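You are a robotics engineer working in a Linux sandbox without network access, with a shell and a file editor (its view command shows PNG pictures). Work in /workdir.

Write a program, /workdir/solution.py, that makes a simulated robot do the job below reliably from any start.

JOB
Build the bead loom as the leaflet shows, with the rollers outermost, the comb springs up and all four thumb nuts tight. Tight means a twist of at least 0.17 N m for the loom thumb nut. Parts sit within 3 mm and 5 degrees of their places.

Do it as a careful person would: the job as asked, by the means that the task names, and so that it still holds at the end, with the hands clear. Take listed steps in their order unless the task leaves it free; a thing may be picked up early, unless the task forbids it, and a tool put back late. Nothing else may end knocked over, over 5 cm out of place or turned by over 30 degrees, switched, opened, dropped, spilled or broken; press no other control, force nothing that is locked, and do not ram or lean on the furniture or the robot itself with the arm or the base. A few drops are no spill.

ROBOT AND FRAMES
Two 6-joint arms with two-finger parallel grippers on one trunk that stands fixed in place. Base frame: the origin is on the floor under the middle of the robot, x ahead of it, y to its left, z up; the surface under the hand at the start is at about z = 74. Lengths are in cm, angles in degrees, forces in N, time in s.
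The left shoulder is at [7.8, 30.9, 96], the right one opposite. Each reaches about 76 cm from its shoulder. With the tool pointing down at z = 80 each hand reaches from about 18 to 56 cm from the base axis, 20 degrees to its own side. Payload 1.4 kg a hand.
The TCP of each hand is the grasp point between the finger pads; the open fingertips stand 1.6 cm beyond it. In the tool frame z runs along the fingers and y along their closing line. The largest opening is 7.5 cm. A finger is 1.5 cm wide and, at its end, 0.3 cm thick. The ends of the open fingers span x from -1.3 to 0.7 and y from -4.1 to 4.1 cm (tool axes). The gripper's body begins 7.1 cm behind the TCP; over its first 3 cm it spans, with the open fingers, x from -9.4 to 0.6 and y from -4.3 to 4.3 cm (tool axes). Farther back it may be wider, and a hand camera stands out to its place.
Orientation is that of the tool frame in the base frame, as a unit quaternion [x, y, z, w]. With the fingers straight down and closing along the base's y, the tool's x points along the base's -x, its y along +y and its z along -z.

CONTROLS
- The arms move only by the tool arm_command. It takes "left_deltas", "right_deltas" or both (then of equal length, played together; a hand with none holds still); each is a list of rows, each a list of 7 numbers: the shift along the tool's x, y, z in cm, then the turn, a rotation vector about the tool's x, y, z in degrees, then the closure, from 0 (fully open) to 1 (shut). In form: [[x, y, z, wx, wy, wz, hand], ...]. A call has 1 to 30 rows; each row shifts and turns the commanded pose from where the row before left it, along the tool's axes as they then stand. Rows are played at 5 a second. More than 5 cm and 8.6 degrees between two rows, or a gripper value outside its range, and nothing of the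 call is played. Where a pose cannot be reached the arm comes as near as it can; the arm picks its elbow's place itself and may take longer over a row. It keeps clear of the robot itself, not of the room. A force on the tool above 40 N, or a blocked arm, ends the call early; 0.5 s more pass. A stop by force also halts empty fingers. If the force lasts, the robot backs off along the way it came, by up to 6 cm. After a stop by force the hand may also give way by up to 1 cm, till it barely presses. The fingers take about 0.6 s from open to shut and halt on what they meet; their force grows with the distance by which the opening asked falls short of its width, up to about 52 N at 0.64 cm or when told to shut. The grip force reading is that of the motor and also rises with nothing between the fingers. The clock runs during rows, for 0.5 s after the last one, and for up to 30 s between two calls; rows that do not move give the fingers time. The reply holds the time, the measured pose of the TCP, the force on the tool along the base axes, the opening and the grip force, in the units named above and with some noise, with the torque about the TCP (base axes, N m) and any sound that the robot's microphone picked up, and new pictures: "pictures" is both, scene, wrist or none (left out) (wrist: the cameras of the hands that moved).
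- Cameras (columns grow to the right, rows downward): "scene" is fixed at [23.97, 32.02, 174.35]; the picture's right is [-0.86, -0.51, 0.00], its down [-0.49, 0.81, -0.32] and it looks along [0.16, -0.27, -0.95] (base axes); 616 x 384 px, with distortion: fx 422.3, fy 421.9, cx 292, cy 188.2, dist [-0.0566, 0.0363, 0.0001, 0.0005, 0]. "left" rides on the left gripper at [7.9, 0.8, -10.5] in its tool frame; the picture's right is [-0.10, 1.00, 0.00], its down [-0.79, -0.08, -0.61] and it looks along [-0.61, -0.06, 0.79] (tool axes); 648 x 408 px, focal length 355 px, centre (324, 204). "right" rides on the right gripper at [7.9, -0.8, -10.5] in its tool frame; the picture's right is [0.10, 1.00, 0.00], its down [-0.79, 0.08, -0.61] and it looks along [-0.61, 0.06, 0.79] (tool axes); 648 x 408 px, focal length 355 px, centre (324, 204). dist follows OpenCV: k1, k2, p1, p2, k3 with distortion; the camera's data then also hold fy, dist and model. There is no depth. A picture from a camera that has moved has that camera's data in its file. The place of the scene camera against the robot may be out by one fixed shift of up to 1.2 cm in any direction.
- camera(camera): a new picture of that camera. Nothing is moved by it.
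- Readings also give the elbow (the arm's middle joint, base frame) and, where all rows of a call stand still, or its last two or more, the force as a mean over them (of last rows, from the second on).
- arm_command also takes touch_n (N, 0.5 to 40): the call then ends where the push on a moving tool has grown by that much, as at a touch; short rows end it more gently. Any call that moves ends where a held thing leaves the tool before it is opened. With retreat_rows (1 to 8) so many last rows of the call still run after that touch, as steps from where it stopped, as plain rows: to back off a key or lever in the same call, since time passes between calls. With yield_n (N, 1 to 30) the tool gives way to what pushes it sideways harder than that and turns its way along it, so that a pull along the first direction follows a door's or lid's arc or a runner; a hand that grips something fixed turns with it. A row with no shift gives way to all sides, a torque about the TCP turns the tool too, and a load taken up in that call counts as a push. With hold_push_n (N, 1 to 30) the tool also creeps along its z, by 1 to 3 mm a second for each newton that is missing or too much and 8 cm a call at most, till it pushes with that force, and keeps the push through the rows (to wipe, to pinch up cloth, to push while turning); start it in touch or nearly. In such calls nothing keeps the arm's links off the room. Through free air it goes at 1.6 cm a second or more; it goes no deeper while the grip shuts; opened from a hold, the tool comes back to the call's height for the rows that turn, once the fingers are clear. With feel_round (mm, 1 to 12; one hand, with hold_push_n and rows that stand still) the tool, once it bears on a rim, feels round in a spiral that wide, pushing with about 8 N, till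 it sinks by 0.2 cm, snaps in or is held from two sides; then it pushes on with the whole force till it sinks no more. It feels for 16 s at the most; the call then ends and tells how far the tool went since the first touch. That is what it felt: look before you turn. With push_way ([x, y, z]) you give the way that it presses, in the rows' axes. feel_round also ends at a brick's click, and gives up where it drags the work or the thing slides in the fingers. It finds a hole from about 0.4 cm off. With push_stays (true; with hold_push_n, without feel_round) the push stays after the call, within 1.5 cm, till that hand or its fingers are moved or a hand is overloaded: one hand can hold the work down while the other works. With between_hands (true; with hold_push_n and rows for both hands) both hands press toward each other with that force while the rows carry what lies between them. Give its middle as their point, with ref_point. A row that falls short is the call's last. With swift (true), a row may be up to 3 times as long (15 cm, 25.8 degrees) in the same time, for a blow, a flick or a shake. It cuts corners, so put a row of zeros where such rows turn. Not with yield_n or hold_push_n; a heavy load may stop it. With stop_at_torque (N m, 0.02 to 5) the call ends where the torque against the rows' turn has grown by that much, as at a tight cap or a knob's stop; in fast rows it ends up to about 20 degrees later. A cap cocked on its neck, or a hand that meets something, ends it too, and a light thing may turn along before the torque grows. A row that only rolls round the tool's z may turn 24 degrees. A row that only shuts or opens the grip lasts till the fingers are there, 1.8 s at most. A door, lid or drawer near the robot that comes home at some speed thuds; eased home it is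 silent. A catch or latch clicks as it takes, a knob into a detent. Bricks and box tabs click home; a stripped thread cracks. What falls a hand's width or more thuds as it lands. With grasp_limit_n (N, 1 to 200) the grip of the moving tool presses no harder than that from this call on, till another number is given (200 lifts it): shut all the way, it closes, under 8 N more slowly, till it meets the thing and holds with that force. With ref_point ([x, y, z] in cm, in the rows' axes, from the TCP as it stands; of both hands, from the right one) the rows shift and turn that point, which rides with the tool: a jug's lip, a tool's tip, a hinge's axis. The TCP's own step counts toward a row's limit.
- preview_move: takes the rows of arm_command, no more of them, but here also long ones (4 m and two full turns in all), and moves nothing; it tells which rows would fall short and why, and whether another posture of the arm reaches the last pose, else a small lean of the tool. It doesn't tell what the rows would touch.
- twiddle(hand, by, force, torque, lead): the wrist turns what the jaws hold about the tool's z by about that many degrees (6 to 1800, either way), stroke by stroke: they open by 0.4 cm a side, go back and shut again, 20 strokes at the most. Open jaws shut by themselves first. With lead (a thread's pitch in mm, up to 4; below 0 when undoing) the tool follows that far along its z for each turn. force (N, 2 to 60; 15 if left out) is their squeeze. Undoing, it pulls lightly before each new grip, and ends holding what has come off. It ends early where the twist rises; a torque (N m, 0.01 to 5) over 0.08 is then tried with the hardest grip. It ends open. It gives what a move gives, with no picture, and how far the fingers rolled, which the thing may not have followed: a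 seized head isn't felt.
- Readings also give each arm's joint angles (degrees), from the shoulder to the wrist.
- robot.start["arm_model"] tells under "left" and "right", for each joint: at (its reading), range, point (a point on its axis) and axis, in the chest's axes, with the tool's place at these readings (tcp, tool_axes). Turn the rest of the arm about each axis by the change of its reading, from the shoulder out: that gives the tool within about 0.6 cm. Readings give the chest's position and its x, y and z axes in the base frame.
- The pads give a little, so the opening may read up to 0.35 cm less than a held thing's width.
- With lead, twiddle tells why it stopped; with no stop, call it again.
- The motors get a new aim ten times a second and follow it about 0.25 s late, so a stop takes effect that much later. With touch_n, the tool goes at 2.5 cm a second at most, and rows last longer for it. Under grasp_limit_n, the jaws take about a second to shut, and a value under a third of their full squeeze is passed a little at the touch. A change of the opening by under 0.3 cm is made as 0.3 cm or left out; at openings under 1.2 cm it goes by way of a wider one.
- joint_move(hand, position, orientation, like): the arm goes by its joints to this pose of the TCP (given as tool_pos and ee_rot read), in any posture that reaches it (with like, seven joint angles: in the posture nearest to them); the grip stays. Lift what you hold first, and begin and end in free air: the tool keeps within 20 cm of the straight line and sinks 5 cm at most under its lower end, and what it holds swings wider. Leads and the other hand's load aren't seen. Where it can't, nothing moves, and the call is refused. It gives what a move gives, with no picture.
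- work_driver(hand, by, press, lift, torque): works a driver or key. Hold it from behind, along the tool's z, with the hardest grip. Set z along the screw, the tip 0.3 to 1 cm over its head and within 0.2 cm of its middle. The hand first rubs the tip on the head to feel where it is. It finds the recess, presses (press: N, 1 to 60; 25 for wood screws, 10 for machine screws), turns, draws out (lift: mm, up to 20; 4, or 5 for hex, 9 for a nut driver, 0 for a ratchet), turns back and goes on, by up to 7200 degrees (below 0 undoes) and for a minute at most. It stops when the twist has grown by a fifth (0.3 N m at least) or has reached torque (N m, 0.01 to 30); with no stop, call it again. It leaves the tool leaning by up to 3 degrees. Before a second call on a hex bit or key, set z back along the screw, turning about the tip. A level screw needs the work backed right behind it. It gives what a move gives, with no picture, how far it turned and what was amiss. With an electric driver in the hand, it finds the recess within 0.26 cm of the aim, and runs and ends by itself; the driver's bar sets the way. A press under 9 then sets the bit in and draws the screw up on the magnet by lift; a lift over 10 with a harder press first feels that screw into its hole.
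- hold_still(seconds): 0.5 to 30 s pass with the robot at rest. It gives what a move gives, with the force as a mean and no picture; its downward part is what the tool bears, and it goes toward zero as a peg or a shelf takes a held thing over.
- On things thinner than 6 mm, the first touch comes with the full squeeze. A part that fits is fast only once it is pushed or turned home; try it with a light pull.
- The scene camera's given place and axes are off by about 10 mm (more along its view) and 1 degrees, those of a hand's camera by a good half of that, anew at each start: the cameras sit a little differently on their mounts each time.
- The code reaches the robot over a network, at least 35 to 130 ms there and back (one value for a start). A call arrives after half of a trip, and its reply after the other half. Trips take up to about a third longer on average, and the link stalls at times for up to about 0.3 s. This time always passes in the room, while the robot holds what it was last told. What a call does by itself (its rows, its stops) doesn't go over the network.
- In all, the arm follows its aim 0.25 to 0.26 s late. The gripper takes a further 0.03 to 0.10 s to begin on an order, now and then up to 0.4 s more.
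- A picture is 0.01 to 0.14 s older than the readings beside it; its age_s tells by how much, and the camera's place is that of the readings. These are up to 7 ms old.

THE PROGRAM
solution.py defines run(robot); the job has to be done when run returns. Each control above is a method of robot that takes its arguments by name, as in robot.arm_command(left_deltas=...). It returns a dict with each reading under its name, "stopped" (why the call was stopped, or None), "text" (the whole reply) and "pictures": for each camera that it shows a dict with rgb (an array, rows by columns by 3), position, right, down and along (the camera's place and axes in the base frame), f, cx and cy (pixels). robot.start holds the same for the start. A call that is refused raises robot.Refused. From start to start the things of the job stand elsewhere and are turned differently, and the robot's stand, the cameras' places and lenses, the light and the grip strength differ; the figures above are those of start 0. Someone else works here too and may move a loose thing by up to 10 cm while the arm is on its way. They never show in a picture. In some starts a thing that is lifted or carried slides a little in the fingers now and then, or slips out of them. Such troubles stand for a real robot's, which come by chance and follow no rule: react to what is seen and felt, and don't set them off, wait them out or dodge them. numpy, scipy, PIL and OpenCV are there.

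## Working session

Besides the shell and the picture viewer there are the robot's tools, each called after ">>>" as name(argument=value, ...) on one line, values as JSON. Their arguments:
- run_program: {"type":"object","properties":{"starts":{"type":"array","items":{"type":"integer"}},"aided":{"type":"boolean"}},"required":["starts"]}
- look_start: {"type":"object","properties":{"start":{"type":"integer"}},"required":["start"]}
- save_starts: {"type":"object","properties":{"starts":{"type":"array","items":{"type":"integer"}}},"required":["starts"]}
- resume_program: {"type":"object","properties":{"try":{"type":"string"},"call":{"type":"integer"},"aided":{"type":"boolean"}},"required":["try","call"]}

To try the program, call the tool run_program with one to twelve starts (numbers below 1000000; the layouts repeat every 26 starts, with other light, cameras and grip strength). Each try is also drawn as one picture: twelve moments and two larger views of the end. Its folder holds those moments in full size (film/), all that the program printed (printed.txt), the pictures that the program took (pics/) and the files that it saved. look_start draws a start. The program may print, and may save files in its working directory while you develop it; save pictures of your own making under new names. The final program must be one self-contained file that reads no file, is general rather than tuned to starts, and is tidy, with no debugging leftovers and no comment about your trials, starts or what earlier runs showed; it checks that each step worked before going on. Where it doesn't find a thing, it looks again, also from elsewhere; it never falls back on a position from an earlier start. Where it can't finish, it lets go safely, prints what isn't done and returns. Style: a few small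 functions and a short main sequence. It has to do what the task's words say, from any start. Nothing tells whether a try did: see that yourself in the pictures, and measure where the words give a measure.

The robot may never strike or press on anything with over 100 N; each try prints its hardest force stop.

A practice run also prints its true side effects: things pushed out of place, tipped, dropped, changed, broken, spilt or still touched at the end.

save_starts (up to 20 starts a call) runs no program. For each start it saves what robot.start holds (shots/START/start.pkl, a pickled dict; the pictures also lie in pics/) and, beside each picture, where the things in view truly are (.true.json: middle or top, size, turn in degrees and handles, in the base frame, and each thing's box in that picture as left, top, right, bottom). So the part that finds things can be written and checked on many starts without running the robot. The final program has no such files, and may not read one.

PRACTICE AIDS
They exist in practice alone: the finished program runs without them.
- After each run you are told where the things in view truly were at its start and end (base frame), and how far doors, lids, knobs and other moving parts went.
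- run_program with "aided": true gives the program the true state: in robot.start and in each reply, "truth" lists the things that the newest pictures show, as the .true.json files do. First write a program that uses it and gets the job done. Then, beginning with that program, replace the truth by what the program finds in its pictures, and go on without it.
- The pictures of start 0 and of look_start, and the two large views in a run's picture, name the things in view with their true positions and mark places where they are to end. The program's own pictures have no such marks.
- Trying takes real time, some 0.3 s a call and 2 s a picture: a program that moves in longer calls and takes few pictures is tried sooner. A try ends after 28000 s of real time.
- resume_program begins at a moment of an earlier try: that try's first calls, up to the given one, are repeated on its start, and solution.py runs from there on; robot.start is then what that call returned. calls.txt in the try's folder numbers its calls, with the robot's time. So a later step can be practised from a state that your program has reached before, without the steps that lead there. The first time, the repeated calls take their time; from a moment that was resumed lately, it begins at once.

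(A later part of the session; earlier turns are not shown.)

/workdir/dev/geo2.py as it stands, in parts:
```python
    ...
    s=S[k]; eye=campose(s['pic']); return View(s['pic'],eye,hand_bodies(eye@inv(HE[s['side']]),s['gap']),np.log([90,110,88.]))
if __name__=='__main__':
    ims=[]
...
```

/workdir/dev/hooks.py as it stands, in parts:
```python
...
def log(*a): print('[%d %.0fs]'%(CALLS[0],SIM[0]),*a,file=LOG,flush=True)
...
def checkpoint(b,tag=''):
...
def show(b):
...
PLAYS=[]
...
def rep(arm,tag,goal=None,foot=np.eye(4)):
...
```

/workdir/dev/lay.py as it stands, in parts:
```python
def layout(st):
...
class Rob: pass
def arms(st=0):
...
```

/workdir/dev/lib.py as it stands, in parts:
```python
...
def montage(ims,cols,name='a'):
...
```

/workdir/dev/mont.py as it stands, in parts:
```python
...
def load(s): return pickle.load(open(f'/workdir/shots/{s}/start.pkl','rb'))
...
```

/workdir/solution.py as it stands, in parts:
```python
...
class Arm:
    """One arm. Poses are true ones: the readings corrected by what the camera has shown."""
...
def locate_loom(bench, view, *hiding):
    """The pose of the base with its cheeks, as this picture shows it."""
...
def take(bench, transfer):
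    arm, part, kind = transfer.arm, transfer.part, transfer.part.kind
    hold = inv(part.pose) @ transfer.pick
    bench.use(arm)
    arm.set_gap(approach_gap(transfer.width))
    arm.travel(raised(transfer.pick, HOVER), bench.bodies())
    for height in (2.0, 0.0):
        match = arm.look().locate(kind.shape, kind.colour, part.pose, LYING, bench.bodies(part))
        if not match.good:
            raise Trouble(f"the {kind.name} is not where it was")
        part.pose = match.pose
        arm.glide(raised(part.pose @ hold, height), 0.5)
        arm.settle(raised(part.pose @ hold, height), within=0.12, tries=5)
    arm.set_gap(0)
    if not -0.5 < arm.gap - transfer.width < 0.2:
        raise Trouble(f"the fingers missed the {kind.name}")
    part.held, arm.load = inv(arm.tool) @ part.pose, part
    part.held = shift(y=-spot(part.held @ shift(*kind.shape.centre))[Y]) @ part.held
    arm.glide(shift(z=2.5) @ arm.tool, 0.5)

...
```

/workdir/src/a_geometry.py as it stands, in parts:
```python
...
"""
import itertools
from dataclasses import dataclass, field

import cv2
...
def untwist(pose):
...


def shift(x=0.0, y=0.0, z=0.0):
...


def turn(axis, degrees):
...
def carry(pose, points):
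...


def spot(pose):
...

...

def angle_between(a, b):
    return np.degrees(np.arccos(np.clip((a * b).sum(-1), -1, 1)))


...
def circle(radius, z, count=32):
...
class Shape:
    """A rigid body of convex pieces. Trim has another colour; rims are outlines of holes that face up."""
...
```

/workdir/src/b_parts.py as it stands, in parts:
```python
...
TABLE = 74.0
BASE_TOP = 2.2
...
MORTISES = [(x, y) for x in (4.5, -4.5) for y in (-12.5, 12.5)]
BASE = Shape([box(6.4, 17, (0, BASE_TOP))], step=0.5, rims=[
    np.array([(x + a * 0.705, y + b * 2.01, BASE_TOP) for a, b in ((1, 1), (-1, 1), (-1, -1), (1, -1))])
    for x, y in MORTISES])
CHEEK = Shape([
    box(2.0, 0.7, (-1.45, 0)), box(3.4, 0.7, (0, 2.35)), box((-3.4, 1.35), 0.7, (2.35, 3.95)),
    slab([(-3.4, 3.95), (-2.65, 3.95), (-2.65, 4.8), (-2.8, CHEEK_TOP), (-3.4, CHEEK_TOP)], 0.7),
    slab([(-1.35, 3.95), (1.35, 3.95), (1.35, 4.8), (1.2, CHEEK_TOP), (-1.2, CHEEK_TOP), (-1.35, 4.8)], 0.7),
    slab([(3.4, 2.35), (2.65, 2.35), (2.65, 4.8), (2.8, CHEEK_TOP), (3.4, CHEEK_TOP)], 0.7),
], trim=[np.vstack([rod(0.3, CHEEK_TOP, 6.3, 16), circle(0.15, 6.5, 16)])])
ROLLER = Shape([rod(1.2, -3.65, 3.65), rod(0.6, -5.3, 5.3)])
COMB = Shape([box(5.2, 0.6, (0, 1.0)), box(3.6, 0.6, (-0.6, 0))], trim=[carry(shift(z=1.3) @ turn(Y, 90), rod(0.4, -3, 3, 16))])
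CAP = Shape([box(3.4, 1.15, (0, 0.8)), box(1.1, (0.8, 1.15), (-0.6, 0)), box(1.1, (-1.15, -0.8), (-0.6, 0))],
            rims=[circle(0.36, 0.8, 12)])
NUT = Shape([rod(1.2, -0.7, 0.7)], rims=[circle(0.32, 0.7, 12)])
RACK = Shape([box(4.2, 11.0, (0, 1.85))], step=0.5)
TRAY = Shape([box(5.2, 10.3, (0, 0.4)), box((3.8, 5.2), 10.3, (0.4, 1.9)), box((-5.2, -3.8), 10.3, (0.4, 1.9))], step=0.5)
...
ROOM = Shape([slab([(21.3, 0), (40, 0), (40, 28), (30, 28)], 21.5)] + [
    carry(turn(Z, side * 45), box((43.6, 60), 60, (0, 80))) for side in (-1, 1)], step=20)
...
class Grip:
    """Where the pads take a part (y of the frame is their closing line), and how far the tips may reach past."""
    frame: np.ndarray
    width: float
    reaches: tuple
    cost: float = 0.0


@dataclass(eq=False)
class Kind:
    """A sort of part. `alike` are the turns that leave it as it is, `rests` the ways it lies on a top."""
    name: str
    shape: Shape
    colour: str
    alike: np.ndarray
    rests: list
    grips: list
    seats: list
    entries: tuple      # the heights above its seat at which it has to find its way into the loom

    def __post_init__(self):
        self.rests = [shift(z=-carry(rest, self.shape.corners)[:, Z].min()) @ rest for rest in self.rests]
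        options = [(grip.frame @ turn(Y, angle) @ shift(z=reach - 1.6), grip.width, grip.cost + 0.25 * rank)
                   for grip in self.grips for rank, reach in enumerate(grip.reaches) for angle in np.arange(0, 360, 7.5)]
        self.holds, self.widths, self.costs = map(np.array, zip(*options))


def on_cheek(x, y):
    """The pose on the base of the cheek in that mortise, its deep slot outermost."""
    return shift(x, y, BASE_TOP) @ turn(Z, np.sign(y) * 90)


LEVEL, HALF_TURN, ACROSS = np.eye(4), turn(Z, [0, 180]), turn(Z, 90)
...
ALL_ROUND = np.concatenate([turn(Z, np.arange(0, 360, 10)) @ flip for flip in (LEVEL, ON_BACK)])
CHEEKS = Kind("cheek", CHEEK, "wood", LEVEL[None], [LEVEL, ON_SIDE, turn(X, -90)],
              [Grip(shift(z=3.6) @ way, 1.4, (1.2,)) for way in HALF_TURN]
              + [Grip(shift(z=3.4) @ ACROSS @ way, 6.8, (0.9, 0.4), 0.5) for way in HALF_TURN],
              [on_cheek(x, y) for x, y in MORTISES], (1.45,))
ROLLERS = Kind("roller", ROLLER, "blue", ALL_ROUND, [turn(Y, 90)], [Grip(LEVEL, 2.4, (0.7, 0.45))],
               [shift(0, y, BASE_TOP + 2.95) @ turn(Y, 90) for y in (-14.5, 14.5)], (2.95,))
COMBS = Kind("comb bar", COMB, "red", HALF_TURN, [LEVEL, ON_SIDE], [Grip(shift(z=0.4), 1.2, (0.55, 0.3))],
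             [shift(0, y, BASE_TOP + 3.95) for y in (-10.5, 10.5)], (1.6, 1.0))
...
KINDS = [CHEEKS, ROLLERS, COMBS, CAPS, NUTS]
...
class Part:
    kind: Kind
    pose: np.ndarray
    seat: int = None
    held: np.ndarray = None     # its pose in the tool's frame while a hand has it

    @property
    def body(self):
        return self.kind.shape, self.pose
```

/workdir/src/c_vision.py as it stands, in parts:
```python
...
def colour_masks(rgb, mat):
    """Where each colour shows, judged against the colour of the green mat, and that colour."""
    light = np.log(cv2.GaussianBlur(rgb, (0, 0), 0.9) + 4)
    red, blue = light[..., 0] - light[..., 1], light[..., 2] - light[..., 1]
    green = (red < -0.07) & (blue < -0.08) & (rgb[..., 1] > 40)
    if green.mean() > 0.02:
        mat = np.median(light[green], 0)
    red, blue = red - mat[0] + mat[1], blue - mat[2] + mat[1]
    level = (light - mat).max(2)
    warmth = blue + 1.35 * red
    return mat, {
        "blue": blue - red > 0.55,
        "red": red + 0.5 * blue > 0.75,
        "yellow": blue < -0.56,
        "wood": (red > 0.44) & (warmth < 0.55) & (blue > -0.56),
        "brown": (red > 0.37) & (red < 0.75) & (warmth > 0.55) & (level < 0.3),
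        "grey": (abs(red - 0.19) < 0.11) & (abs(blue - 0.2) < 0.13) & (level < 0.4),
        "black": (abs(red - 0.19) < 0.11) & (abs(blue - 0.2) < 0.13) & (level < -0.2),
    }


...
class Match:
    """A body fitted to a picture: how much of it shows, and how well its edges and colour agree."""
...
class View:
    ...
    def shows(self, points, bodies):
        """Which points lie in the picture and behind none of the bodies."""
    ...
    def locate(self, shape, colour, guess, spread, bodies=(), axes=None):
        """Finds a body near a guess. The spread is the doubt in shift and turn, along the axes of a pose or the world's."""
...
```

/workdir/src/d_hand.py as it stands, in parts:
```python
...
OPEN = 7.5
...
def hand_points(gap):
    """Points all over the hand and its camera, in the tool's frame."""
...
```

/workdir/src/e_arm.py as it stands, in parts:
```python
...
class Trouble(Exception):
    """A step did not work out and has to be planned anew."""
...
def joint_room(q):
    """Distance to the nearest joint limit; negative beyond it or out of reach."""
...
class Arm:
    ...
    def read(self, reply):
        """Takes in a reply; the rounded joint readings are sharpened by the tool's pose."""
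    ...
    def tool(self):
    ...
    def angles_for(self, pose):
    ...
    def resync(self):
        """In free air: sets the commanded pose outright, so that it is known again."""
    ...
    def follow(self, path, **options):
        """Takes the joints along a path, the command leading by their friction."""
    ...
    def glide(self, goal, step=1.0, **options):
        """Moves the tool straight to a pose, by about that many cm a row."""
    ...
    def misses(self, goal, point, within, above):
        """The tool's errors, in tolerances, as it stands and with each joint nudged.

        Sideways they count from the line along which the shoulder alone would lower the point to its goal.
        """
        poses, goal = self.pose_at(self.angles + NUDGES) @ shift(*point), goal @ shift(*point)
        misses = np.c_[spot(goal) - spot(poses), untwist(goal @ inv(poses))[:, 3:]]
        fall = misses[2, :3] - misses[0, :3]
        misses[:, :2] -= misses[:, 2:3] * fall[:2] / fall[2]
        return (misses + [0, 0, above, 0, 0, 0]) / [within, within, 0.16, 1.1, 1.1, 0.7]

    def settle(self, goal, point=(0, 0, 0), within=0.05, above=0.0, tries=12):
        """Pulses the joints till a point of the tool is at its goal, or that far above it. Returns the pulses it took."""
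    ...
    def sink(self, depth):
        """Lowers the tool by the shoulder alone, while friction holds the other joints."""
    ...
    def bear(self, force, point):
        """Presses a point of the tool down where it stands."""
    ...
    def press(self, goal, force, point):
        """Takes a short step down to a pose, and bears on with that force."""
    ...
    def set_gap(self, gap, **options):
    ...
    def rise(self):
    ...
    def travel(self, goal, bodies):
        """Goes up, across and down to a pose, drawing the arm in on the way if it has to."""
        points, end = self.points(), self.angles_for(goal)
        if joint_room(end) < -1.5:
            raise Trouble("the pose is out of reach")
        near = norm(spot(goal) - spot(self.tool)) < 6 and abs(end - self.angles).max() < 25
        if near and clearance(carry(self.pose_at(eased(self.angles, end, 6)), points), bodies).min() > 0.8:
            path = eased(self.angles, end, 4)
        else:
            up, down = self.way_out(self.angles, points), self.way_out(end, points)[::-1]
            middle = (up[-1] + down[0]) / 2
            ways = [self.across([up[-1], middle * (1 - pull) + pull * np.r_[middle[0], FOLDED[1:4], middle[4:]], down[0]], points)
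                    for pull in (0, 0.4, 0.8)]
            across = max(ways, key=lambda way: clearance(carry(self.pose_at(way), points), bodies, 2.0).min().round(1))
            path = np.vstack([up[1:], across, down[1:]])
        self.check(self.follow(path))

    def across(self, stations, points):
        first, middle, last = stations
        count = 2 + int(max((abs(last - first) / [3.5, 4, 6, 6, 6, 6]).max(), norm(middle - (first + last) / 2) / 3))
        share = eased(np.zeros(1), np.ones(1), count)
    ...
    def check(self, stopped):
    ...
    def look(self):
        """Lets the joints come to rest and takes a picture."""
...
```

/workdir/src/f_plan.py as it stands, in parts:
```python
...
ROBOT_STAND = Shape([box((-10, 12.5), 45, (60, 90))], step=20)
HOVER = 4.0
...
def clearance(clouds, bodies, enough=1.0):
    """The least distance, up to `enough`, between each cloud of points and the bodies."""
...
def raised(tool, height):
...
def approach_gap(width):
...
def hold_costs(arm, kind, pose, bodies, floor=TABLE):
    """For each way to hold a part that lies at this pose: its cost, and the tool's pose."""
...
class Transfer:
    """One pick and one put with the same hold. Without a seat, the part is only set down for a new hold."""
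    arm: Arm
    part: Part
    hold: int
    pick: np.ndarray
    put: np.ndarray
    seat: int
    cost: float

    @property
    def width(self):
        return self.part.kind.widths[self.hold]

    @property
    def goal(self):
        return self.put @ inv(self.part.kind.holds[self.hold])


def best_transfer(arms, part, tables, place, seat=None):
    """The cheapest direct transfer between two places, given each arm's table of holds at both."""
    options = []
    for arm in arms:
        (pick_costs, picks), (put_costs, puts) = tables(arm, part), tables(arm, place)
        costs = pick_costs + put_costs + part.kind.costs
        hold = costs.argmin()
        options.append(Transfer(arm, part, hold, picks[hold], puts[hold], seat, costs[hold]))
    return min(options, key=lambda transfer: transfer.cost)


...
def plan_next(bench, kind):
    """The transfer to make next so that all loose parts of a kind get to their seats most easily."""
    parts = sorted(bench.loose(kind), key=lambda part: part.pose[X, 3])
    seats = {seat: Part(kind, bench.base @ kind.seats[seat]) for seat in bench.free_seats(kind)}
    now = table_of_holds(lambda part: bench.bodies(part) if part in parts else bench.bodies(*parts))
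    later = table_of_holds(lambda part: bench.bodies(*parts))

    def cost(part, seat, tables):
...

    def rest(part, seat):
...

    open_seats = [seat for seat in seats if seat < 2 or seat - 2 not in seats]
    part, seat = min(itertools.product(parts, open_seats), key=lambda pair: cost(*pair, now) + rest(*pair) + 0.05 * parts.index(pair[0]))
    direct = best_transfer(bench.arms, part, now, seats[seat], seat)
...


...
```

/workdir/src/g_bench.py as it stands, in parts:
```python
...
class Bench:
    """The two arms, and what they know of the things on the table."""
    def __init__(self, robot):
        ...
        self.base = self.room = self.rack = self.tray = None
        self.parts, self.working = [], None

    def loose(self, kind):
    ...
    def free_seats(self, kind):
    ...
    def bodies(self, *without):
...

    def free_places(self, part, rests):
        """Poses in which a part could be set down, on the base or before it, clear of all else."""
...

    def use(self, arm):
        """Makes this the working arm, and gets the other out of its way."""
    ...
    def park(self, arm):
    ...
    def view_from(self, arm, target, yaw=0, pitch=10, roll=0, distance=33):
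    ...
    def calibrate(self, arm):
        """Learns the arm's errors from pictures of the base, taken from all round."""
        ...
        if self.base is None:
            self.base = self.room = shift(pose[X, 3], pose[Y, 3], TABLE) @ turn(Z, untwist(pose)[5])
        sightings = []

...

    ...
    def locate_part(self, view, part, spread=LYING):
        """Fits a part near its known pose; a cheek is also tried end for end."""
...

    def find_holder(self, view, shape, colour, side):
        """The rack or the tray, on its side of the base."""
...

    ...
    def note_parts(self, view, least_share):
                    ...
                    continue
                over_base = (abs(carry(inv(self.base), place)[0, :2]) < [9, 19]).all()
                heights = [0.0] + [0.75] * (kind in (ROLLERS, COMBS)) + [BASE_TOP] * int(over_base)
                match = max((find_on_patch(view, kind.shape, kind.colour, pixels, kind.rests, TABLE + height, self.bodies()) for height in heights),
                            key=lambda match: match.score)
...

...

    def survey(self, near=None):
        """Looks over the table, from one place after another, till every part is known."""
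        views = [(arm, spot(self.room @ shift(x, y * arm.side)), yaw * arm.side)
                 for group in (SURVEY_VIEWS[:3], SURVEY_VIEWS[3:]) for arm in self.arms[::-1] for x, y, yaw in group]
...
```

```bash
cd /workdir && cat > src/h_skills.py <<'E'
# ---------------------------------------------------------------- taking and putting

IN_HAND = (0.3, 0.05, 0.3, 0.7, 4.0, 0.7)
SLID_IN_HAND = (1.0, 0.1, 1.0, 2.0, 18.0, 2.0)
ON_LOOM = (0.15, 0.15, 0.4, 2.0, 2.0, 2.0)
AIMS = [(0, 0), (0, 0), (0, 0), (0, 0.1), (0, -0.1), (0.1, 0), (-0.1, 0)]


def locate_load(arm, view):
    """Finds anew how the hand holds its part."""
    part = arm.load
    if arm.gap < part.width - 0.6:
        raise Trouble(f"the {part.kind.name} has slipped out")
    best = Match(LEVEL)
    for spread in (IN_HAND, SLID_IN_HAND):
        match = view.locate(part.kind.shape, part.kind.colour, arm.tool @ part.held, spread, axes=arm.tool)
        best = match if match.score > best.score + 0.05 else best
        if best.good and best.edges > 0.75:
            break
    if best.good:
        part.held = inv(arm.tool) @ best.pose
    part.pose = arm.tool @ part.held


def take(bench, transfer):
    """Picks up the part, correcting the way down by what the hand's camera shows."""
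    arm, part, kind = transfer.arm, transfer.part, transfer.part.kind
    hold, gap = inv(part.pose) @ transfer.pick, approach_gap(transfer.width)
    entry = carry(part.pose, kind.shape.core)[:, Z].max() + 0.15 - carry(transfer.pick, hand_points(gap))[:, Z].min()
    margin = (gap - transfer.width) / 2

    def sight():
        planned, match = part.pose, bench.locate_part(arm.look(), part)
        if not match.good:
            bench.forget(part)
            raise Trouble(f"the {kind.name} is not where it was")
        part.pose = nearest_alike(kind, match.pose, planned)
        change = untwist(inv(planned) @ part.pose)
        if norm(change[:3]) > 1.5 or norm(change[3:]) > 10:
            raise Trouble(f"the {kind.name} lies otherwise than it seemed")
        return part.pose @ hold

    bench.use(arm)
    arm.set_gap(gap)
    arm.travel(raised(transfer.pick, HOVER), bench.bodies())
    arm.glide(raised(sight(), entry + 0.6), 0.5)
    pick = sight()
    arm.settle(raised(pick, entry), (0, 0, 1.6), margin / 3, 0.4, 6)
    if margin < 0.5:
        arm.sink(1.0)
    arm.glide(pick, 0.4)
    arm.settle(pick, within=0.14, tries=4)
    if norm(spot(arm.tool) - spot(pick)) > 0.5:
        raise Trouble(f"the fingers do not get round the {kind.name}")
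    arm.rest()
    arm.set_gap(0)
    if not -0.5 < arm.gap - transfer.width < 0.25:
        raise Trouble(f"the fingers missed the {kind.name}")
    held = inv(arm.tool) @ part.pose
    arm.load, part.width, part.held = part, arm.gap, shift(y=-carry(held, kind.shape.centre)[0, Y]) @ held
    arm.glide(shift(z=2.5) @ arm.tool, 0.5)


def height_over(arm, goal):
    return (arm.tool @ arm.load.held)[Z, 3] - goal[Z, 3]


def foot_of(arm):
    """The lowest point of the load's middle line, in the tool's frame."""
    part = arm.load
    pose = arm.tool @ part.held
    return carry(inv(arm.tool), np.r_[spot(pose)[:2], carry(pose, part.kind.shape.corners)[:, Z].min()])[0]


def lower(arm, goal, entry, push):
    """From just above its entry, lowers the load till it goes no further under that push."""
    foot, force = foot_of(arm), 2
    arm.sink(height_over(arm, goal) - entry + 0.35)
    for _ in range(24):
        height = height_over(arm, goal)
        if height > entry - 0.25:
            arm.bear(force, foot)
        else:
            arm.press(shift(z=max(height - 0.6, -0.3)) @ goal @ inv(arm.load.held), force, foot)
        force += 4 * (height_over(arm, goal) > height - 0.1)
        if force > (push if 0.15 < height < entry - 0.25 else min(push, 12)):
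            return


def insert(bench, arm, seat, depth=0.0):
    """Brings the load down into its seat on the loom, or to within that depth of it."""
    part, kind = arm.load, arm.load.kind

    def sight():
        view = arm.look()
        locate_load(arm, view)
        return nearest_alike(kind, bench.locate_loom(view, part.body) @ seat, part.pose)

    arm.travel(shift(z=min(kind.entries[0] + 1.5, HOVER)) @ bench.base @ seat @ inv(part.held), bench.bodies())
    goal = sight()
    for aim in AIMS:
        entry = max([e for e in kind.entries if e < height_over(arm, goal) + 0.3], default=kind.entries[0])
        arm.glide(shift(z=entry + 0.5) @ goal @ inv(part.held), 0.4)
        for _ in range(4):
            goal = sight()
            if arm.settle(shift(*aim, entry) @ goal @ inv(part.held), foot_of(arm), kind.within, 0.3, 8) == 0:
                break
        lower(arm, goal, entry, kind.push)
        goal = sight()
        if height_over(arm, goal) < depth + 0.2:
            return
    raise Trouble(f"the {kind.name} does not go into its place")


def let_go(arm):
    """Opens the fingers a little and draws the hand off."""
    part = arm.load
    arm.rest()
    arm.set_gap(approach_gap(part.width))
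    part.pose, part.held, arm.load = arm.tool @ part.held, None, None
    arm.glide(raised(arm.tool, 3.0), 0.5)


def set_down(bench, arm, pose):
    """Sets the load down on a free top."""
    part = arm.load
    arm.travel(shift(z=2.0) @ pose @ inv(part.held), bench.bodies())
    locate_load(arm, arm.look())
    arm.glide(shift(z=0.8) @ pose @ inv(part.held), 0.4)
    arm.settle(pose @ inv(part.held), foot_of(arm), 0.2, 0.6, 4)
    lower(arm, pose, 0.5, 5)
    let_go(arm)


def sits(bench, view, part, seat):
    """Whether the picture shows the part in that seat; where it shows it, is noted."""
    goal = bench.locate_loom(view) @ part.kind.seats[seat]
    part.pose = goal
    match = bench.locate_part(view, part, ON_LOOM)
    if not match.good:
        return False
    part.pose = nearest_alike(part.kind, match.pose, goal)
    error = untwist(inv(goal) @ part.pose)
    return norm(error[:3]) < 0.25 and norm(error[3:]) < 4


def put(bench, transfer):
    """Fits the held part in its seat, and checks by the camera that it stays there."""
    arm, part = transfer.arm, transfer.part
    insert(bench, arm, transfer.goal)
    let_go(arm)
    if not sits(bench, arm.look(), part, transfer.seat):
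        raise Trouble(f"the {part.kind.name} does not sit right")
    part.seat, part.pose = transfer.seat, bench.base @ part.kind.seats[transfer.seat]
    arm.rise()


def recover(bench):
    """After trouble: leaves the working hand empty and up, and finds again what has gone astray."""
    arm = bench.working
    part = arm.load
    if part is None:
        arm.set_gap(max(arm.gap, OPEN * (arm.closure > 0.99)))
    elif arm.gap < part.width - 0.6:
        part.pose, arm.load = arm.tool @ part.held, None
        bench.forget(part)
    arm.rise()
    arm.resync()
    bench.find_loom()
    if arm.load:
        set_down(bench, arm, plan_set_down(bench, arm))
        arm.rise()


def fit_all(bench, kind, fit=put):
    """Fits every part of a kind; whatever goes wrong is cleared up and planned anew."""
    troubled = False
    for _ in range(len(kind.seats) + 12):
        try:
            if troubled:
                recover(bench)
            troubled = False
            if not bench.free_seats(kind):
                return True
            bench.survey(kind)
            transfer = plan_next(bench, kind)
            take(bench, transfer)
            if transfer.seat is None:
                set_down(bench, transfer.arm, transfer.goal)
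                transfer.arm.rise()
            else:
                fit(bench, transfer)
        except Trouble as trouble:
            print(f"{kind.name}: {trouble}")
            troubled = True
    return not bench.free_seats(kind)
E
grep -n "alike\|def forget\|goal" src/f_plan.py src/g_bench.py
```

```text
src/f_plan.py:37:    tools = pose @ kind.alike[:, None] @ kind.holds
src/f_plan.py:74:    def goal(self):
src/g_bench.py:77:        yaws = [0] if part.kind is NUTS else np.arange(0, 360 / len(part.kind.alike[:2]), 30)
```

```bash
cd /workdir && python3 - <<'E'
def sub(p,*pairs):
    s=open(p).read()
    for a,b in pairs:
        assert s.count(a)==1,(p,a,s.count(a))
        s=s.replace(a,b)
    open(p,'w').write(s)
open('/workdir/dev/sub.py','w').write('''def sub(p,*pairs):
    p='/workdir/'+p; s=open(p).read()
    for a,b in pairs:
        assert s.count(a)==1,(p,a,s.count(a))
        s=s.replace(a,b)
    open(p,'w').write(s)
def between(p,a,b):
    s=open('/workdir/'+p).read(); i=s.index(a); return s[i:s.index(b,i)] if b else s[i:]
''')
sub('src/b_parts.py',
("""    entries: tuple      # the heights above its seat at which it has to find its way into the loom
""","""    entries: tuple          # the heights above its seat at which it has to find its way into the loom,
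    within: float = 0.06    # how well it has to be aimed there,
    push: float = 6.0       # and the force that brings it home
"""),
("""[on_cheek(x, y) for x, y in MORTISES], (1.45,))""","""[on_cheek(x, y) for x, y in MORTISES], (1.45,), 0.04, 18.0)"""),
("""    held: np.ndarray = None     # its pose in the tool's frame while a hand has it
""","""    held: np.ndarray = None     # its pose in the tool's frame while a hand has it,
    width: float = None         # and the gap of the fingers on it
"""),
("""

def on_cheek(x, y):""","""
    def nearest_alike(self, pose, wanted):
        \"\"\"Of all the poses that leave a part as it lies, the one most like the pose wanted.\"\"\"
        steps = untwist(inv(pose @ self.alike) @ wanted)
        best = norm(steps[:, 3:], axis=1).argmin()
        return pose @ self.alike[best] @ turn(Z, steps[best, 5] * (self.alike is ALL_ROUND))


def on_cheek(x, y):"""))
sub('src/e_arm.py',
("""        return (misses + [0, 0, above, 0, 0, 0]) / [within, within, 0.16, 1.1, 1.1, 0.7]
""","""        tolerances = np.r_[within, within, np.array([0.14, 1.1, 1.1, 0.7]) * (0.8 + 5 * within)]
        return (misses + [0, 0, above, 0, 0, 0]) / tolerances
"""),
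("""        self.check(self.follow(path))

    def across""","""        self.check(self.follow(path))
        if abs(self.command - self.motors).max() > 5:
            raise Trouble("the arm does not follow")

    def across"""))
sub('src/f_plan.py',
("""    hold: int
    pick: np.ndarray
    put: np.ndarray
    seat: int
    cost: float

    @property
    def width(self):
        return self.part.kind.widths[self.hold]

    @property
    def goal(self):
        return self.put @ inv(self.part.kind.holds[self.hold])
""","""    width: float
    pick: np.ndarray    # the tool's pose at the part
    goal: np.ndarray    # the part's pose in the end
    seat: int
    cost: float
"""),
("""        options.append(Transfer(arm, part, hold, picks[hold], puts[hold], seat, costs[hold]))
""","""        goal = puts[hold] @ inv(picks[hold]) @ part.pose
        options.append(Transfer(arm, part, part.kind.widths[hold], picks[hold], goal, seat, costs[hold]))
"""),
("""    parts = sorted(bench.loose(kind), key=lambda part: part.pose[X, 3])
""","""    parts = sorted(bench.loose(kind), key=lambda part: part.pose[X, 3])
    if not parts:
        raise Trouble(f"no loose {kind.name} is to be seen")
"""),
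("""    part, seat = min(itertools.product(parts, open_seats), key=""","""    in_the_way = [part for part in parts if bench.over_base(spot(part.pose))]
    part, seat = min(itertools.product(in_the_way or parts, open_seats),
                     key="""))
s=open('src/f_plan.py').read().rstrip()+'''


def plan_set_down(bench, arm):
    """A free place for the load, as the hand now holds it."""
    part = arm.load
    poses = (np.array(bench.free_places(part, part.kind.rests)).reshape(-1, 1, 4, 4) @ part.kind.alike).reshape(-1, 4, 4)
    tools = poses @ inv(part.held)
    room = np.minimum(*[joint_room(arm.angles_for(shift(z=height) @ tools)) for height in (0, HOVER)])
    costs = (angle_between(tools[:, :3, Z], np.array([0, 0, -1])) / 40) ** 2 + 2 * np.clip(1 - room / 14, 0, 1) ** 2
    for index in costs.argsort():
        cloud = carry(tools[index:index + 1], hand_points(approach_gap(part.width)))
        if room[index] > 2 and cloud[..., Z].min() > TABLE and clearance(cloud, bench.bodies())[0] > 0:
            return poses[index]
    raise Trouble(f"no place to set the {part.kind.name} down")


'''
open('src/f_plan.py','w').write(s)
sub('src/g_bench.py',
("""        self.parts, self.working = [], None
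""","""        self.parts, self.working, self.lost_at = [], None, None
"""),
("""    def free_places(self, part, rests):""","""    def forget(self, part):
        self.parts.remove(part)
        self.lost_at = np.r_[spot(part.pose)[:2], TABLE]

    def over_base(self, point, margin=0):
        return (abs(carry(inv(self.base), point)[0, :2]) < BASE.corners.max(0)[:2] + margin).all()

    def free_places(self, part, rests):"""),
("""                over_base = (abs(carry(inv(self.base), place)[0, :2]) < [9, 19]).all()
                heights = [0.0] + [0.75] * (kind in (ROLLERS, COMBS)) + [BASE_TOP] * int(over_base)
""","""                heights = [0.0] + [0.75] * (kind in (ROLLERS, COMBS)) + [BASE_TOP] * int(self.over_base(place[0], 2.5))
"""),
("""    def find_holder(self, view, shape, colour, side):""","""    def locate_loom(self, view, *hiding):
        \"\"\"The pose of the base with its cheeks as this picture shows it. All that is on it is moved to match.\"\"\"
        cheeks = [part for part in self.parts if part.kind is CHEEKS and part.seat is not None]
        loom = loom_shape(tuple(part.seat for part in cheeks))
        others = [part.body for part in self.parts if part.held is None and part not in cheeks]
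        for spread in [(0.3, 0.3, 0.3, 0.5, 0.5, 1.0), (1.5, 1.5, 0.3, 0.5, 0.5, 4), (5, 5, 0.3, 0.5, 0.5, 12)]:
            match = view.locate(loom, "wood", self.base, spread, [*others, *hiding], axes=self.base)
            if match.good and match.edges > 0.55 + 0.05 * spread[0]:
                moved = level(match.pose, TABLE)
                for part in self.parts:
                    if part.held is None and self.over_base(spot(part.pose)):
                        part.pose = moved @ inv(self.base) @ part.pose
                self.base = moved
                return match.pose
        raise Trouble("the loom is not where it was")

    def find_loom(self):
        \"\"\"Looks at the whole loom from above, from one side after another, till it shows.\"\"\"
        for yaw in (0, 35, -35, 60, -60):
            view = self.view_from(self.working, spot(self.base), yaw, 15, 0, 38)
            with contextlib.suppress(Trouble):
                if view:
                    return self.locate_loom(view)
        raise Trouble("the loom is not to be seen")

    def find_holder(self, view, shape, colour, side):"""),
("""shift(pose[X, 3], pose[Y, 3], TABLE) @ turn(Z, untwist(pose)[5])""","level(pose, TABLE)"),
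("""    def survey(self, near=None):
        \"\"\"Looks over the table, from one place after another, till every part is known.\"\"\"
""","""    def survey(self):
        \"\"\"Looks over the table, from one place after another, till every part is known.\"\"\"
        near, self.lost_at = self.lost_at, None
"""))
sub('src/a_geometry.py',
("import itertools\nfrom dataclasses import dataclass, field\n","import contextlib\nimport functools\nimport itertools\nfrom dataclasses import dataclass\n"),
("""def angle_between(a, b):""","""def level(pose, height):
    \"\"\"The pose set flat at that height.\"\"\"
    return shift(pose[X, 3], pose[Y, 3], height) @ turn(Z, np.degrees(np.arctan2(pose[Y, X], pose[X, X])))


def angle_between(a, b):"""))
sub('src/c_vision.py',("    level = (light - mat).max(2)","    bright = (light - mat).max(2)"),("(level < 0.3)","(bright < 0.3)"),("(level < 0.4)","(bright < 0.4)"),("(level < -0.2)","(bright < -0.2)"))
s=open('src/b_parts.py').read()
s=s.replace('''

@dataclass(eq=False)
class Part:''','''

@functools.cache
def loom_shape(seats):
    """The base with cheeks in those seats, as one body."""
    cheeks = [[carry(CHEEKS.seats[seat], piece) for piece in CHEEK.pieces] for seat in seats]
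    return Shape(BASE.pieces + [piece for cheek in cheeks for piece in cheek[:-1]], [cheek[-1] for cheek in cheeks],
                 [rim for seat, rim in enumerate(BASE.rims) if seat not in seats], 0.35)


@dataclass(eq=False)
class Part:''')
open('src/b_parts.py','w').write(s)
sub('src/h_skills.py',
("part.pose = nearest_alike(kind, match.pose, planned)","part.pose = kind.nearest_alike(match.pose, planned)"),
("return nearest_alike(kind, bench.locate_loom(view, part.body) @ seat, part.pose)","return kind.nearest_alike(bench.locate_loom(view, part.body) @ seat, part.pose)"),
("part.pose = nearest_alike(part.kind, match.pose, goal)","part.pose = part.kind.nearest_alike(match.pose, goal)"),
("""        force += 4 * (height_over(arm, goal) > height - 0.1)
        if force > (push if 0.15 < height < entry - 0.25 else min(push, 12)):
            return
""","""        if height_over(arm, goal) > height - 0.1:
            force += 4
            if force > (push if height < entry - 0.25 else min(push, 10)):
                return
"""),
("""    arm.travel(shift(z=min(kind.entries[0] + 1.5, HOVER)) @ bench.base @ seat @ inv(part.held), bench.bodies())
    goal = sight()
""","""    goal = bench.base @ seat
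    for _ in range(3):
        arm.travel(shift(z=min(kind.entries[0] + 1.5, HOVER)) @ goal @ inv(part.held), bench.bodies())
        goal = sight()
        if norm(spot(goal)[:2] - spot(part.pose)[:2]) < 1.2:
            break
"""),
("insert(bench, arm, transfer.goal)","insert(bench, arm, inv(bench.base) @ transfer.goal)"),
("""        arm.set_gap(max(arm.gap, OPEN * (arm.closure > 0.99)))
""","""        arm.set_gap(approach_gap(arm.gap) if arm.closure == 1 else arm.gap)
"""),
("""            bench.survey(kind)
""","""            if bench.lost_at is not None or not bench.loose(kind):
                bench.survey()
"""))
E
cat >> dev/hooks.py <<'E'
def traced(name,before=None,after=None):
    f=globals()[name]
    def g(*a,**k):
        log(name.upper(),*(before(*a) if before else ()))
        try: r=f(*a,**k)
        except Trouble as t: log('TROUBLE in',name,t); raise
        if after: after(r,*a)
        return r
    globals()[name]=g
traced('plan_next',None,lambda t,b,k:log('  plan',k.name,t.arm.name,'seat',t.seat,'cost %.1f'%t.cost,'w',t.width,'pick',spot(t.pick),t.pick[:3,2],'put z',(t.goal@inv(t.part.pose)@t.pick)[:3,2]))
traced('take',None,lambda r,b,t:(rep(t.arm,'taken'),checkpoint(b,'taken')))
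traced('put',None,lambda r,b,t:checkpoint(b,'put'))
traced('lower',lambda arm,goal,*a:('off',spot(arm.tool@arm.load.held)-spot(goal),untwist(arm.tool@arm.load.held@inv(goal))[3:]))
for n in ('recover','set_down','let_go','plan_regrip'): traced(n)
_ho=height_over
def height_over(arm,goal):
    h=_ho(arm,goal)
    if height_over.last!=CALLS[0]: height_over.last=CALLS[0]; log('   ',PLAYS[-1][8],'h %.2f'%h,'xy',(spot(arm.tool@arm.load.held)-spot(goal))[:2],untwist(arm.tool@arm.load.held@inv(goal))[3:],'F',np.array(arm.reply[arm.name+'_contact_force']))
    return h
height_over.last=0
E
cat > dev/m6.py <<'E'
def main(robot):
    b=Bench(robot)
    for a in b.arms: a.resync()
    b.park(b.arms[1])
    for a in b.arms:
        b.calibrate(a); log(a.name,a.errors,untwist(a.mount))
    checkpoint(b); b.survey(); show(b); checkpoint(b)
    for kind in KINDS[:2]:
        if not fit_all(b,kind,put): break
    checkpoint(b)
E
python3 dev/build.py dev/m6.py && sed -n 1,200p src/h_skills.py | grep -n "def " 
```

```text
9:def locate_load(arm, view):
25:def take(bench, transfer):
32:    def sight():
64:def height_over(arm, goal):
68:def foot_of(arm):
75:def lower(arm, goal, entry, push):
91:def insert(bench, arm, seat, depth=0.0):
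95:    def sight():
120:def let_go(arm):
129:def set_down(bench, arm, pose):
140:def sits(bench, view, part, seat):
152:def put(bench, transfer):
163:def recover(bench):
180:def fit_all(bench, kind, fit=put):
```

```bash
cd /workdir && cat > dev/dry.py <<'E'
# ideal arm + ideal vision: dry.py starts...
exec(open('/workdir/dev/lib.py').read()); exec(open('/workdir/dev/lay.py').read())
N=[0]; V='-v' in sys.argv
def play(s,commands,closures=None,**o):
    N[0]+=1; c=np.array(commands)[-1]; assert np.isfinite(np.array(commands)).all(),'nan command'
    s.command=c.copy(); s.motors=s.aim if getattr(s,'aim',None) is not None else s.motors; s.aim=None
    if closures is not None: s.closure=float(closures); s.gap=max(OPEN*(1-s.closure),WIDTH[0] if s.closure==1 else 0)
Arm.play=play; Arm.angles=property(lambda s:s.motors); Arm.resync=lambda s:None
_follow=Arm.follow
def follow(s,path,**o):
    if len(path): s.aim=np.array(path)[-1].copy()
    return _follow(s,path,**o)
Arm.follow=follow
def pulse(s,ch): N[0]+=1; s.motors=s.motors+ch; s.command=s.motors.copy()
Arm.pulse=pulse
WIDTH=[0]
def lower(arm,goal,entry,push): arm.motors=arm.angles_for(goal@inv(arm.load.held)); arm.command=arm.motors.copy(); N[0]+=8
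class FV:
    def locate(s,shape,colour,guess,*a,**k): return Match(guess,100,1,1)
Arm.look=lambda s:FV()
_take=take
def take(b,t):
    WIDTH[0]=t.width; OUT.append('%s%s%s(%.1f)'%(t.part.kind.name[:3].upper() if t.seat is None else '',t.arm.name[0],'' if t.seat is None else t.seat,t.cost)); return _take(b,t)
for st in map(int,[a for a in sys.argv[1:] if a!='-v']):
    r=Rob(); r.start=pickle.load(open('/workdir/shots/%d/start.pkl'%st,'rb')); b=Bench(r); b.base,b.parts=layout(st); b.base=b.room=b.base@HALF_TURN[int(b.base[X,X]<0)]; t0=time.time(); OUT=[]
    b.survey=lambda:None; b.working=b.arms[0]; N[0]=0
    cs=[p for p in b.parts if p.kind is CHEEKS]; d=spot(cs[0].pose)-spot(cs[1].pose); b.rack=shift(*np.mean([spot(p.pose) for p in cs],0)[:2],TABLE)@turn(Z,np.degrees(np.arctan2(d[1],d[0]))+90); b.tray=b.base@shift(-5,-31.75)
    for k in KINDS:
        OUT.append('|')
        for i in range(len(b.loose(k))):
            pass
        if len(b.loose(k))<len(k.seats): OUT.append('(%d known)'%len(b.loose(k)))
        seats=k.seats; k.seats=seats[:len(b.loose(k))]
        ok=fit_all(b,k,put); k.seats=seats
        if not ok: OUT.append('FAILED'); break
    print(st,' '.join(OUT),'%.0fs'%(time.time()-t0),N[0],flush=True)
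E
(python3 dev/dry.py 0 1 2 3 4 5 6 7 8 9 10 11 12 > /tmp/a.txt 2>&1 &  python3 dev/dry.py 13 14 15 16 17 18 19 20 21 22 23 24 25 > /tmp/b.txt 2>&1; wait); cat /tmp/a.txt /tmp/b.txt | cut -c1-260
```

```text
0 | l1(0.0) l3(0.4) l0(1.6) l2(0.3) | l1(1.3) r0(0.1) | r0(0.1) COMr(2.5) l1(0.0) | l1(3.0) r0(0.9) l3(5.1) r2(1.4) | (3 known) THUr(2.5) l1(0.0) r0(0.8) r2(0.0) 34s 393
comb bar: no way to bring a comb bar to its place
comb bar: no way to bring a comb bar to its place
comb bar: no way to bring a comb bar to its place
comb bar: no way to bring a comb bar to its place
comb bar: no way to bring a comb bar to its place
comb bar: no way to bring a comb bar to its place
comb bar: no way to bring a comb bar to its place
comb bar: no way to bring a comb bar to its place
comb bar: no way to bring a comb bar to its place
comb bar: no way to bring a comb bar to its place
comb bar: no way to bring a comb bar to its place
comb bar: no way to bring a comb bar to its place
comb bar: no way to bring a comb bar to its place
1 | l0(1.7) l2(0.3) l1(0.0) l3(0.0) | r0(0.1) r1(1.6) | r0(0.0) FAILED 14s 196
2 | l1(0.0) l0(1.2) l3(0.0) l2(0.7) | r1(0.5) r0(0.1) | r1(2.8) r0(0.0) | l1(0.7) l3(0.6) r0(0.7) r2(0.6) | (3 known) l1(0.0) r0(0.0) r2(0.0) 26s 342
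3 | l0(0.1) l1(0.0) l2(0.0) l3(0.0) | l1(0.6) r0(0.1) | COMr(2.6) l1(0.0) r0(0.0) | l1(0.0) l3(0.0) r0(3.8) l2(0.4) | (3 known) r1(3.2) r0(0.0) r2(0.0) 29s 372
4 | l1(0.1) l3(0.0) l0(3.0) l2(1.1) | r0(0.1) r1(3.3) | COMr(2.7) l1(0.1) r0(0.3) | l1(2.4) r0(4.0) l3(3.4) r2(4.6) | (3 known) r0(1.2) r2(0.0) THUr(4.7) l1(0.6) 23s 397
5 | l0(0.6) l2(0.0) l1(0.0) l3(0.0) | l1(0.1) r0(0.1) | r0(0.0) COMr(2.5) l1(0.0) | l1(0.0) l3(0.0) r0(3.0) l2(0.0) | (3 known) l1(2.3) r0(0.0) r2(0.3) 22s 367
6 | l0(1.7) l2(0.3) l1(0.0) l3(0.0) | r0(0.1) r1(1.6) | r1(2.2) r0(0.0) | r0(0.7) r2(3.0) l1(1.4) l3(0.6) | (3 known) l1(0.0) r0(0.0) r2(0.5) 17s 344
comb bar: no way to bring a comb bar to its place
comb bar: no way to bring a comb bar to its place
comb bar: no way to bring a comb bar to its place
comb bar: no way to bring a comb bar to its place
comb bar: no way to bring a comb bar to its place
comb bar: no way to bring a comb bar to its place
comb bar: no way to bring a comb bar to its place
comb bar: no way to bring a comb bar to its place
comb bar: no way to bring a comb bar to its place
comb bar: no way to bring a comb bar to its place
comb bar: no way to bring a comb bar to its place
comb bar: no way to bring a comb bar to its place
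comb bar: no way to bring a comb bar to its place
comb bar: no way to bring a comb bar to its place
7 | l1(0.0) l3(0.0) l0(1.7) l2(0.3) | r0(0.1) r1(1.6) | FAILED 13s 177
roller: the pose is out of reach
8 | l0(0.3) l1(0.0) l2(0.1) l3(0.0) | r0(0.1) r1(0.8) l1(0.1) | r0(0.0) r1(1.3) | l1(0.1) r3(0.9) r0(0.6) l2(0.2) | (3 known) r0(0.0) r1(1.6) r2(0.0) 27s 374
cap: no way to bring a cap to its place
cap: no way to bring a cap to its place
cap: no way to bring a cap to its place
cap: no way to bring a cap to its place
cap: no way to bring a cap to its place
cap: no way to bring a cap to its place
cap: no way to bring a cap to its place
cap: no way to bring a cap to its place
cap: no way to bring a cap to its place
cap: no way to bring a cap to its place
cap: no way to bring a cap to its place
cap: no way to bring a cap to its place
cap: no way to bring a cap to its place
cap: no way to bring a cap to its place
cap: no way to bring a cap to its place
9 | l0(1.6) l1(0.0) l2(0.3) l3(0.0) | r0(0.1) l1(1.3) | COMr(2.5) l1(0.0) r0(0.1) | l1(3.3) FAILED 76s 276
comb bar: no way to bring a comb bar to its place
comb bar: no way to bring a comb bar to its place
comb bar: no way to bring a comb bar to its place
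comb bar: no way to bring a comb bar to its place
comb bar: no way to bring a comb bar to its place
comb bar: no way to bring a comb bar to its place
comb bar: no way to bring a comb bar to its place
comb bar: no way to bring a comb bar to its place
comb bar: no way to bring a comb bar to its place
comb bar: no way to bring a comb bar to its place
comb bar: no way to bring a comb bar to its place
comb bar: no way to bring a comb bar to its place
comb bar: no way to bring a comb bar to its place
10 | l1(0.0) l0(0.7) l3(0.0) l2(0.0) | l1(0.4) r0(0.3) | r0(0.6) FAILED 12s 194
11 | l0(1.6) l1(0.0) l2(0.3) l3(0.0) | l1(1.3) r0(0.1) | r0(0.1) COMr(3.0) l1(0.0) | l1(1.4) r0(2.1) l2(0.5) l3(3.8) | (3 known) l1(0.0) r0(1.4) r2(0.1) 19s 366
12 | l0(1.7) l2(0.3) l1(0.0) l3(0.0) | l1(0.3) r0(0.6) | r0(0.0) r1(1.8) | l1(0.3) r0(1.4) l2(0.9) r3(1.4) | (3 known) r0(0.0) r2(0.0) r1(3.0) 23s 342
13 | l1(0.0) l3(0.0) l0(1.0) l2(0.0) | l1(2.1) r0(1.6) | r0(0.1) COMr(2.5) l1(0.0) | l1(0.1) l3(1.0) r0(3.2) l2(0.2) | (3 known) l1(3.2) r0(1.6) r2(0.0) 20s 367
roller: no way to bring a roller to its place
roller: no way to bring a roller to its place
roller: no way to bring a roller to its place
roller: no way to bring a roller to its place
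roller: no way to bring a roller to its place
roller: no way to bring a roller to its place
roller: no way to bring a roller to its place
roller: no way to bring a roller to its place
roller: no way to bring a roller to its place
roller: no way to bring a roller to its place
roller: no way to bring a roller to its place
roller: no way to bring a roller to its place
roller: no way to bring a roller to its place
roller: no way to bring a roller to its place
14 | l0(1.6) l1(0.0) l2(0.3) l3(0.0) | FAILED 98s 129
15 | l1(0.0) l0(0.6) l3(0.0) l2(0.1) | r0(0.7) l1(0.6) | r0(0.3) COMr(3.3) l1(0.0) | l1(3.9) l3(1.6) l0(1.9) l2(0.2) | (3 known) l1(3.2) r0(0.5) r2(0.0) 18s 363
16 | l1(0.0) l0(0.1) l2(0.0) l3(0.0) | l1(0.1) r0(0.1) | COMr(3.4) l1(0.0) r0(0.3) | l1(0.0) l3(0.0) r0(1.4) r2(0.8) | (3 known) l1(1.1) r0(0.8) r2(0.0) 18s 367
17 | l1(0.0) l0(0.1) l3(0.0) l2(0.4) | r0(0.9) l1(0.1) | r0(0.6) COMr(2.6) l1(0.0) | l0(2.4) l1(2.3) r2(3.1) l3(1.4) | (3 known) l1(0.7) r0(1.6) r2(0.5) 20s 369
comb bar: no way to bring a comb bar to its place
comb bar: no way to bring a comb bar to its place
comb bar: no way to bring a comb bar to its place
comb bar: no way to bring a comb bar to its place
comb bar: no way to bring a comb bar to its place
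comb bar: no way to bring a comb bar to its place
comb bar: no way to bring a comb bar to its place
comb bar: no way to bring a comb bar to its place
comb bar: no way to bring a comb bar to its place
comb bar: no way to bring a comb bar to its place
comb bar: no way to bring a comb bar to its place
comb bar: no way to bring a comb bar to its place
comb bar: no way to bring a comb bar to its place
comb bar: no way to bring a comb bar to its place
18 | l0(1.6) l1(0.0) l2(0.3) l3(0.0) | l1(1.3) r0(0.1) | FAILED 12s 175
comb bar: no way to bring a comb bar to its place
comb bar: no way to bring a comb bar to its place
comb bar: no way to bring a comb bar to its place
comb bar: no way to bring a comb bar to its place
comb bar: no way to bring a comb bar to its place
comb bar: no way to bring a comb bar to its place
comb bar: no way to bring a comb bar to its place
comb bar: no way to bring a comb bar to its place
comb bar: no way to bring a comb bar to its place
comb bar: no way to bring a comb bar to its place
comb bar: no way to bring a comb bar to its place
comb bar: no way to bring a comb bar to its place
comb bar: no way to bring a comb bar to its place
19 | l1(0.0) l3(0.0) l0(1.1) l2(0.0) | l1(0.1) r0(0.3) | r0(2.0) FAILED 9s 195
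20 | l0(0.3) l1(0.0) l2(0.0) l3(0.0) | r0(0.3) l1(0.6) | r0(0.0) r1(2.8) | l1(0.0) l0(1.6) l3(0.0) r2(3.8) | (3 known) r0(0.1) l1(2.3) r2(0.0) 26s 347
21 | l0(0.3) l1(0.0) l2(0.0) l3(0.0) | r0(0.1) r1(1.6) | r0(0.0) COMr(3.9) l1(0.0) | r0(0.7) l1(0.0) l3(0.3) r2(2.6) | (3 known) l1(0.0) r0(0.1) r2(0.0) 24s 370
cap: no way to bring a cap to its place
cap: no way to bring a cap to its place
cap: no way to bring a cap to its place
cap: no way to bring a cap to its place
cap: no way to bring a cap to its place
cap: no way to bring a cap to its place
cap: no way to bring a cap to its place
cap: no way to bring a cap to its place
cap: no way to bring a cap to its place
cap: no way to bring a cap to its place
cap: no way to bring a cap to its place
cap: no way to bring a cap to its place
cap: no way to bring a cap to its place
cap: no way to bring a cap to its place
cap: no way to bring a cap to its place
cap: no way to bring a cap to its place
22 | l1(0.0) l3(0.0) l0(1.6) l2(0.3) | r0(0.1) r1(3.4) | r0(0.1) COMr(2.5) l1(0.0) | FAILED 82s 251
comb bar: no way to bring a comb bar to its place
comb bar: no way to bring a comb bar to its place
comb bar: no way to bring a comb bar to its place
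comb bar: no way to bring a comb bar to its place
comb bar: no way to bring a comb bar to its place
comb bar: no way to bring a comb bar to its place
comb bar: no way to bring a comb bar to its place
comb bar: no way to bring a comb bar to its place
comb bar: no way to bring a comb bar to its place
comb bar: no way to bring a comb bar to its place
comb bar: no way to bring a comb bar to its place
comb bar: no way to bring a comb bar to its place
comb bar: no way to bring a comb bar to its place
23 | l0(1.6) l1(0.0) l2(0.3) l3(0.0) | l1(1.3) r0(0.1) | r0(0.1) FAILED 11s 196
comb bar: no way to bring a comb bar to its place
comb bar: no way to bring a comb bar to its place
comb bar: no way to bring a comb bar to its place
comb bar: no way to bring a comb bar to its place
comb bar: no way to bring a comb bar to its place
comb bar: no way to bring a comb bar to its place
comb bar: no way to bring a comb bar to its place
comb bar: no way to bring a comb bar to its place
comb bar: no way to bring a comb bar to its place
comb bar: no way to bring a comb bar to its place
comb bar: no way to bring a comb bar to its place
comb bar: no way to bring a comb bar to its place
comb bar: no way to bring a comb bar to its place
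comb bar: no way to bring a comb bar to its place
24 | l1(0.1) l3(0.0) l0(3.3) l2(1.1) | r1(1.4) r0(0.1) | FAILED 7s 178
25 | l1(0.0) l3(0.0) l0(1.1) l2(0.0) | l1(0.6) r0(0.3) | COMr(3.2) l1(0.0) r0(0.7) | l1(2.3) l3(2.3) l0(2.7) r2(4.6) | (3 known) l1(0.0) r0(3.4) r2(0.5) 8s 373
```

```bash
cd /workdir && cat > dev/map.py <<'E'
exec(open('/workdir/dev/lib.py').read()); exec(open('/workdir/dev/lay.py').read())
def bench_for(st):
    r=Rob(); r.start=pickle.load(open('/workdir/shots/%d/start.pkl'%st,'rb')); b=Bench(r); b.base,b.parts=layout(st); b.base=b.room=b.base@HALF_TURN[int(b.base[X,X]<0)]
    cs=[p for p in b.parts if p.kind is CHEEKS]; d=spot(cs[0].pose)-spot(cs[1].pose); b.rack=shift(*np.mean([spot(p.pose) for p in cs],0)[:2],TABLE)@turn(Z,np.degrees(np.arctan2(d[1],d[0]))+90); b.tray=b.base@shift(-5,-31.75)
    return b
def draw(b,title=''):
    S=3.6; im=np.full((300,470,3),255,np.uint8); P=lambda p:np.c_[235-p[:,1]*S,290-p[:,0]*S]
    col={CHEEK:(40,120,200),ROLLER:(200,80,0),COMB:(0,0,220),CAP:(0,0,0),NUT:(0,200,220),BASE:(140,190,230),RACK:(60,80,110),TRAY:(120,140,170),ROOM:(200,200,200),ROBOT_STAND:(150,150,150)}
    for sh,T in b.bodies():
        for pc in sh.pieces: cv2.fillConvexPoly(im,cv2.convexHull(P(carry(T,pc)).astype(np.int32)),col[sh])
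    for a in b.arms:
        for r in (48,62): cv2.circle(im,tuple(P(spot(a.shoulder)[None])[0].astype(int).tolist()),int(r*S),(0,160,0),1)
    cv2.putText(im,title,(5,20),0,.7,(0,0,0),2); return im
if __name__=='__main__':
    ims=[]
    for st in map(int,sys.argv[1:]):
        b=bench_for(st); ims.append(draw(b,str(st)))
        for p in b.parts:
            if p.kind is CHEEKS: continue
            cs=[hold_costs(a,p.kind,p.pose,b.bodies(p))[0].min() for a in b.arms]
            if min(cs)>3: print(st,p.kind.name,spot(p.pose),'yaw %.0f'%np.degrees(np.arctan2(*p.pose[1::-1,Z if p.kind is ROLLERS else X])),np.array(cs))
    montage(ims,3)
E
python3 dev/map.py 1 7 9 10 14 18 19 22 23 24 4 0
```

```text
1 comb bar [ 44.2  -38.8   74.65] yaw -142 [inf inf]
7 comb bar [ 32.2  -36.8   74.65] yaw 91 [inf inf]
10 comb bar [ 47.7  -28.9   74.65] yaw -142 [inf inf]
10 thumb nut [ 64.8 -26.6  74.7] yaw 159 [inf 3.6]
14 roller [ 40.1 -13.9  75.5] yaw -47 [inf inf]
18 comb bar [ 36.3  -34.7   74.65] yaw -79 [inf inf]
19 comb bar [ 66.3  -20.4   74.65] yaw -108 [inf inf]
23 comb bar [ 39.1  -34.4   74.95] yaw -88 [inf inf]
24 comb bar [ 35.5  -37.7   74.65] yaw -93 [inf inf]
```

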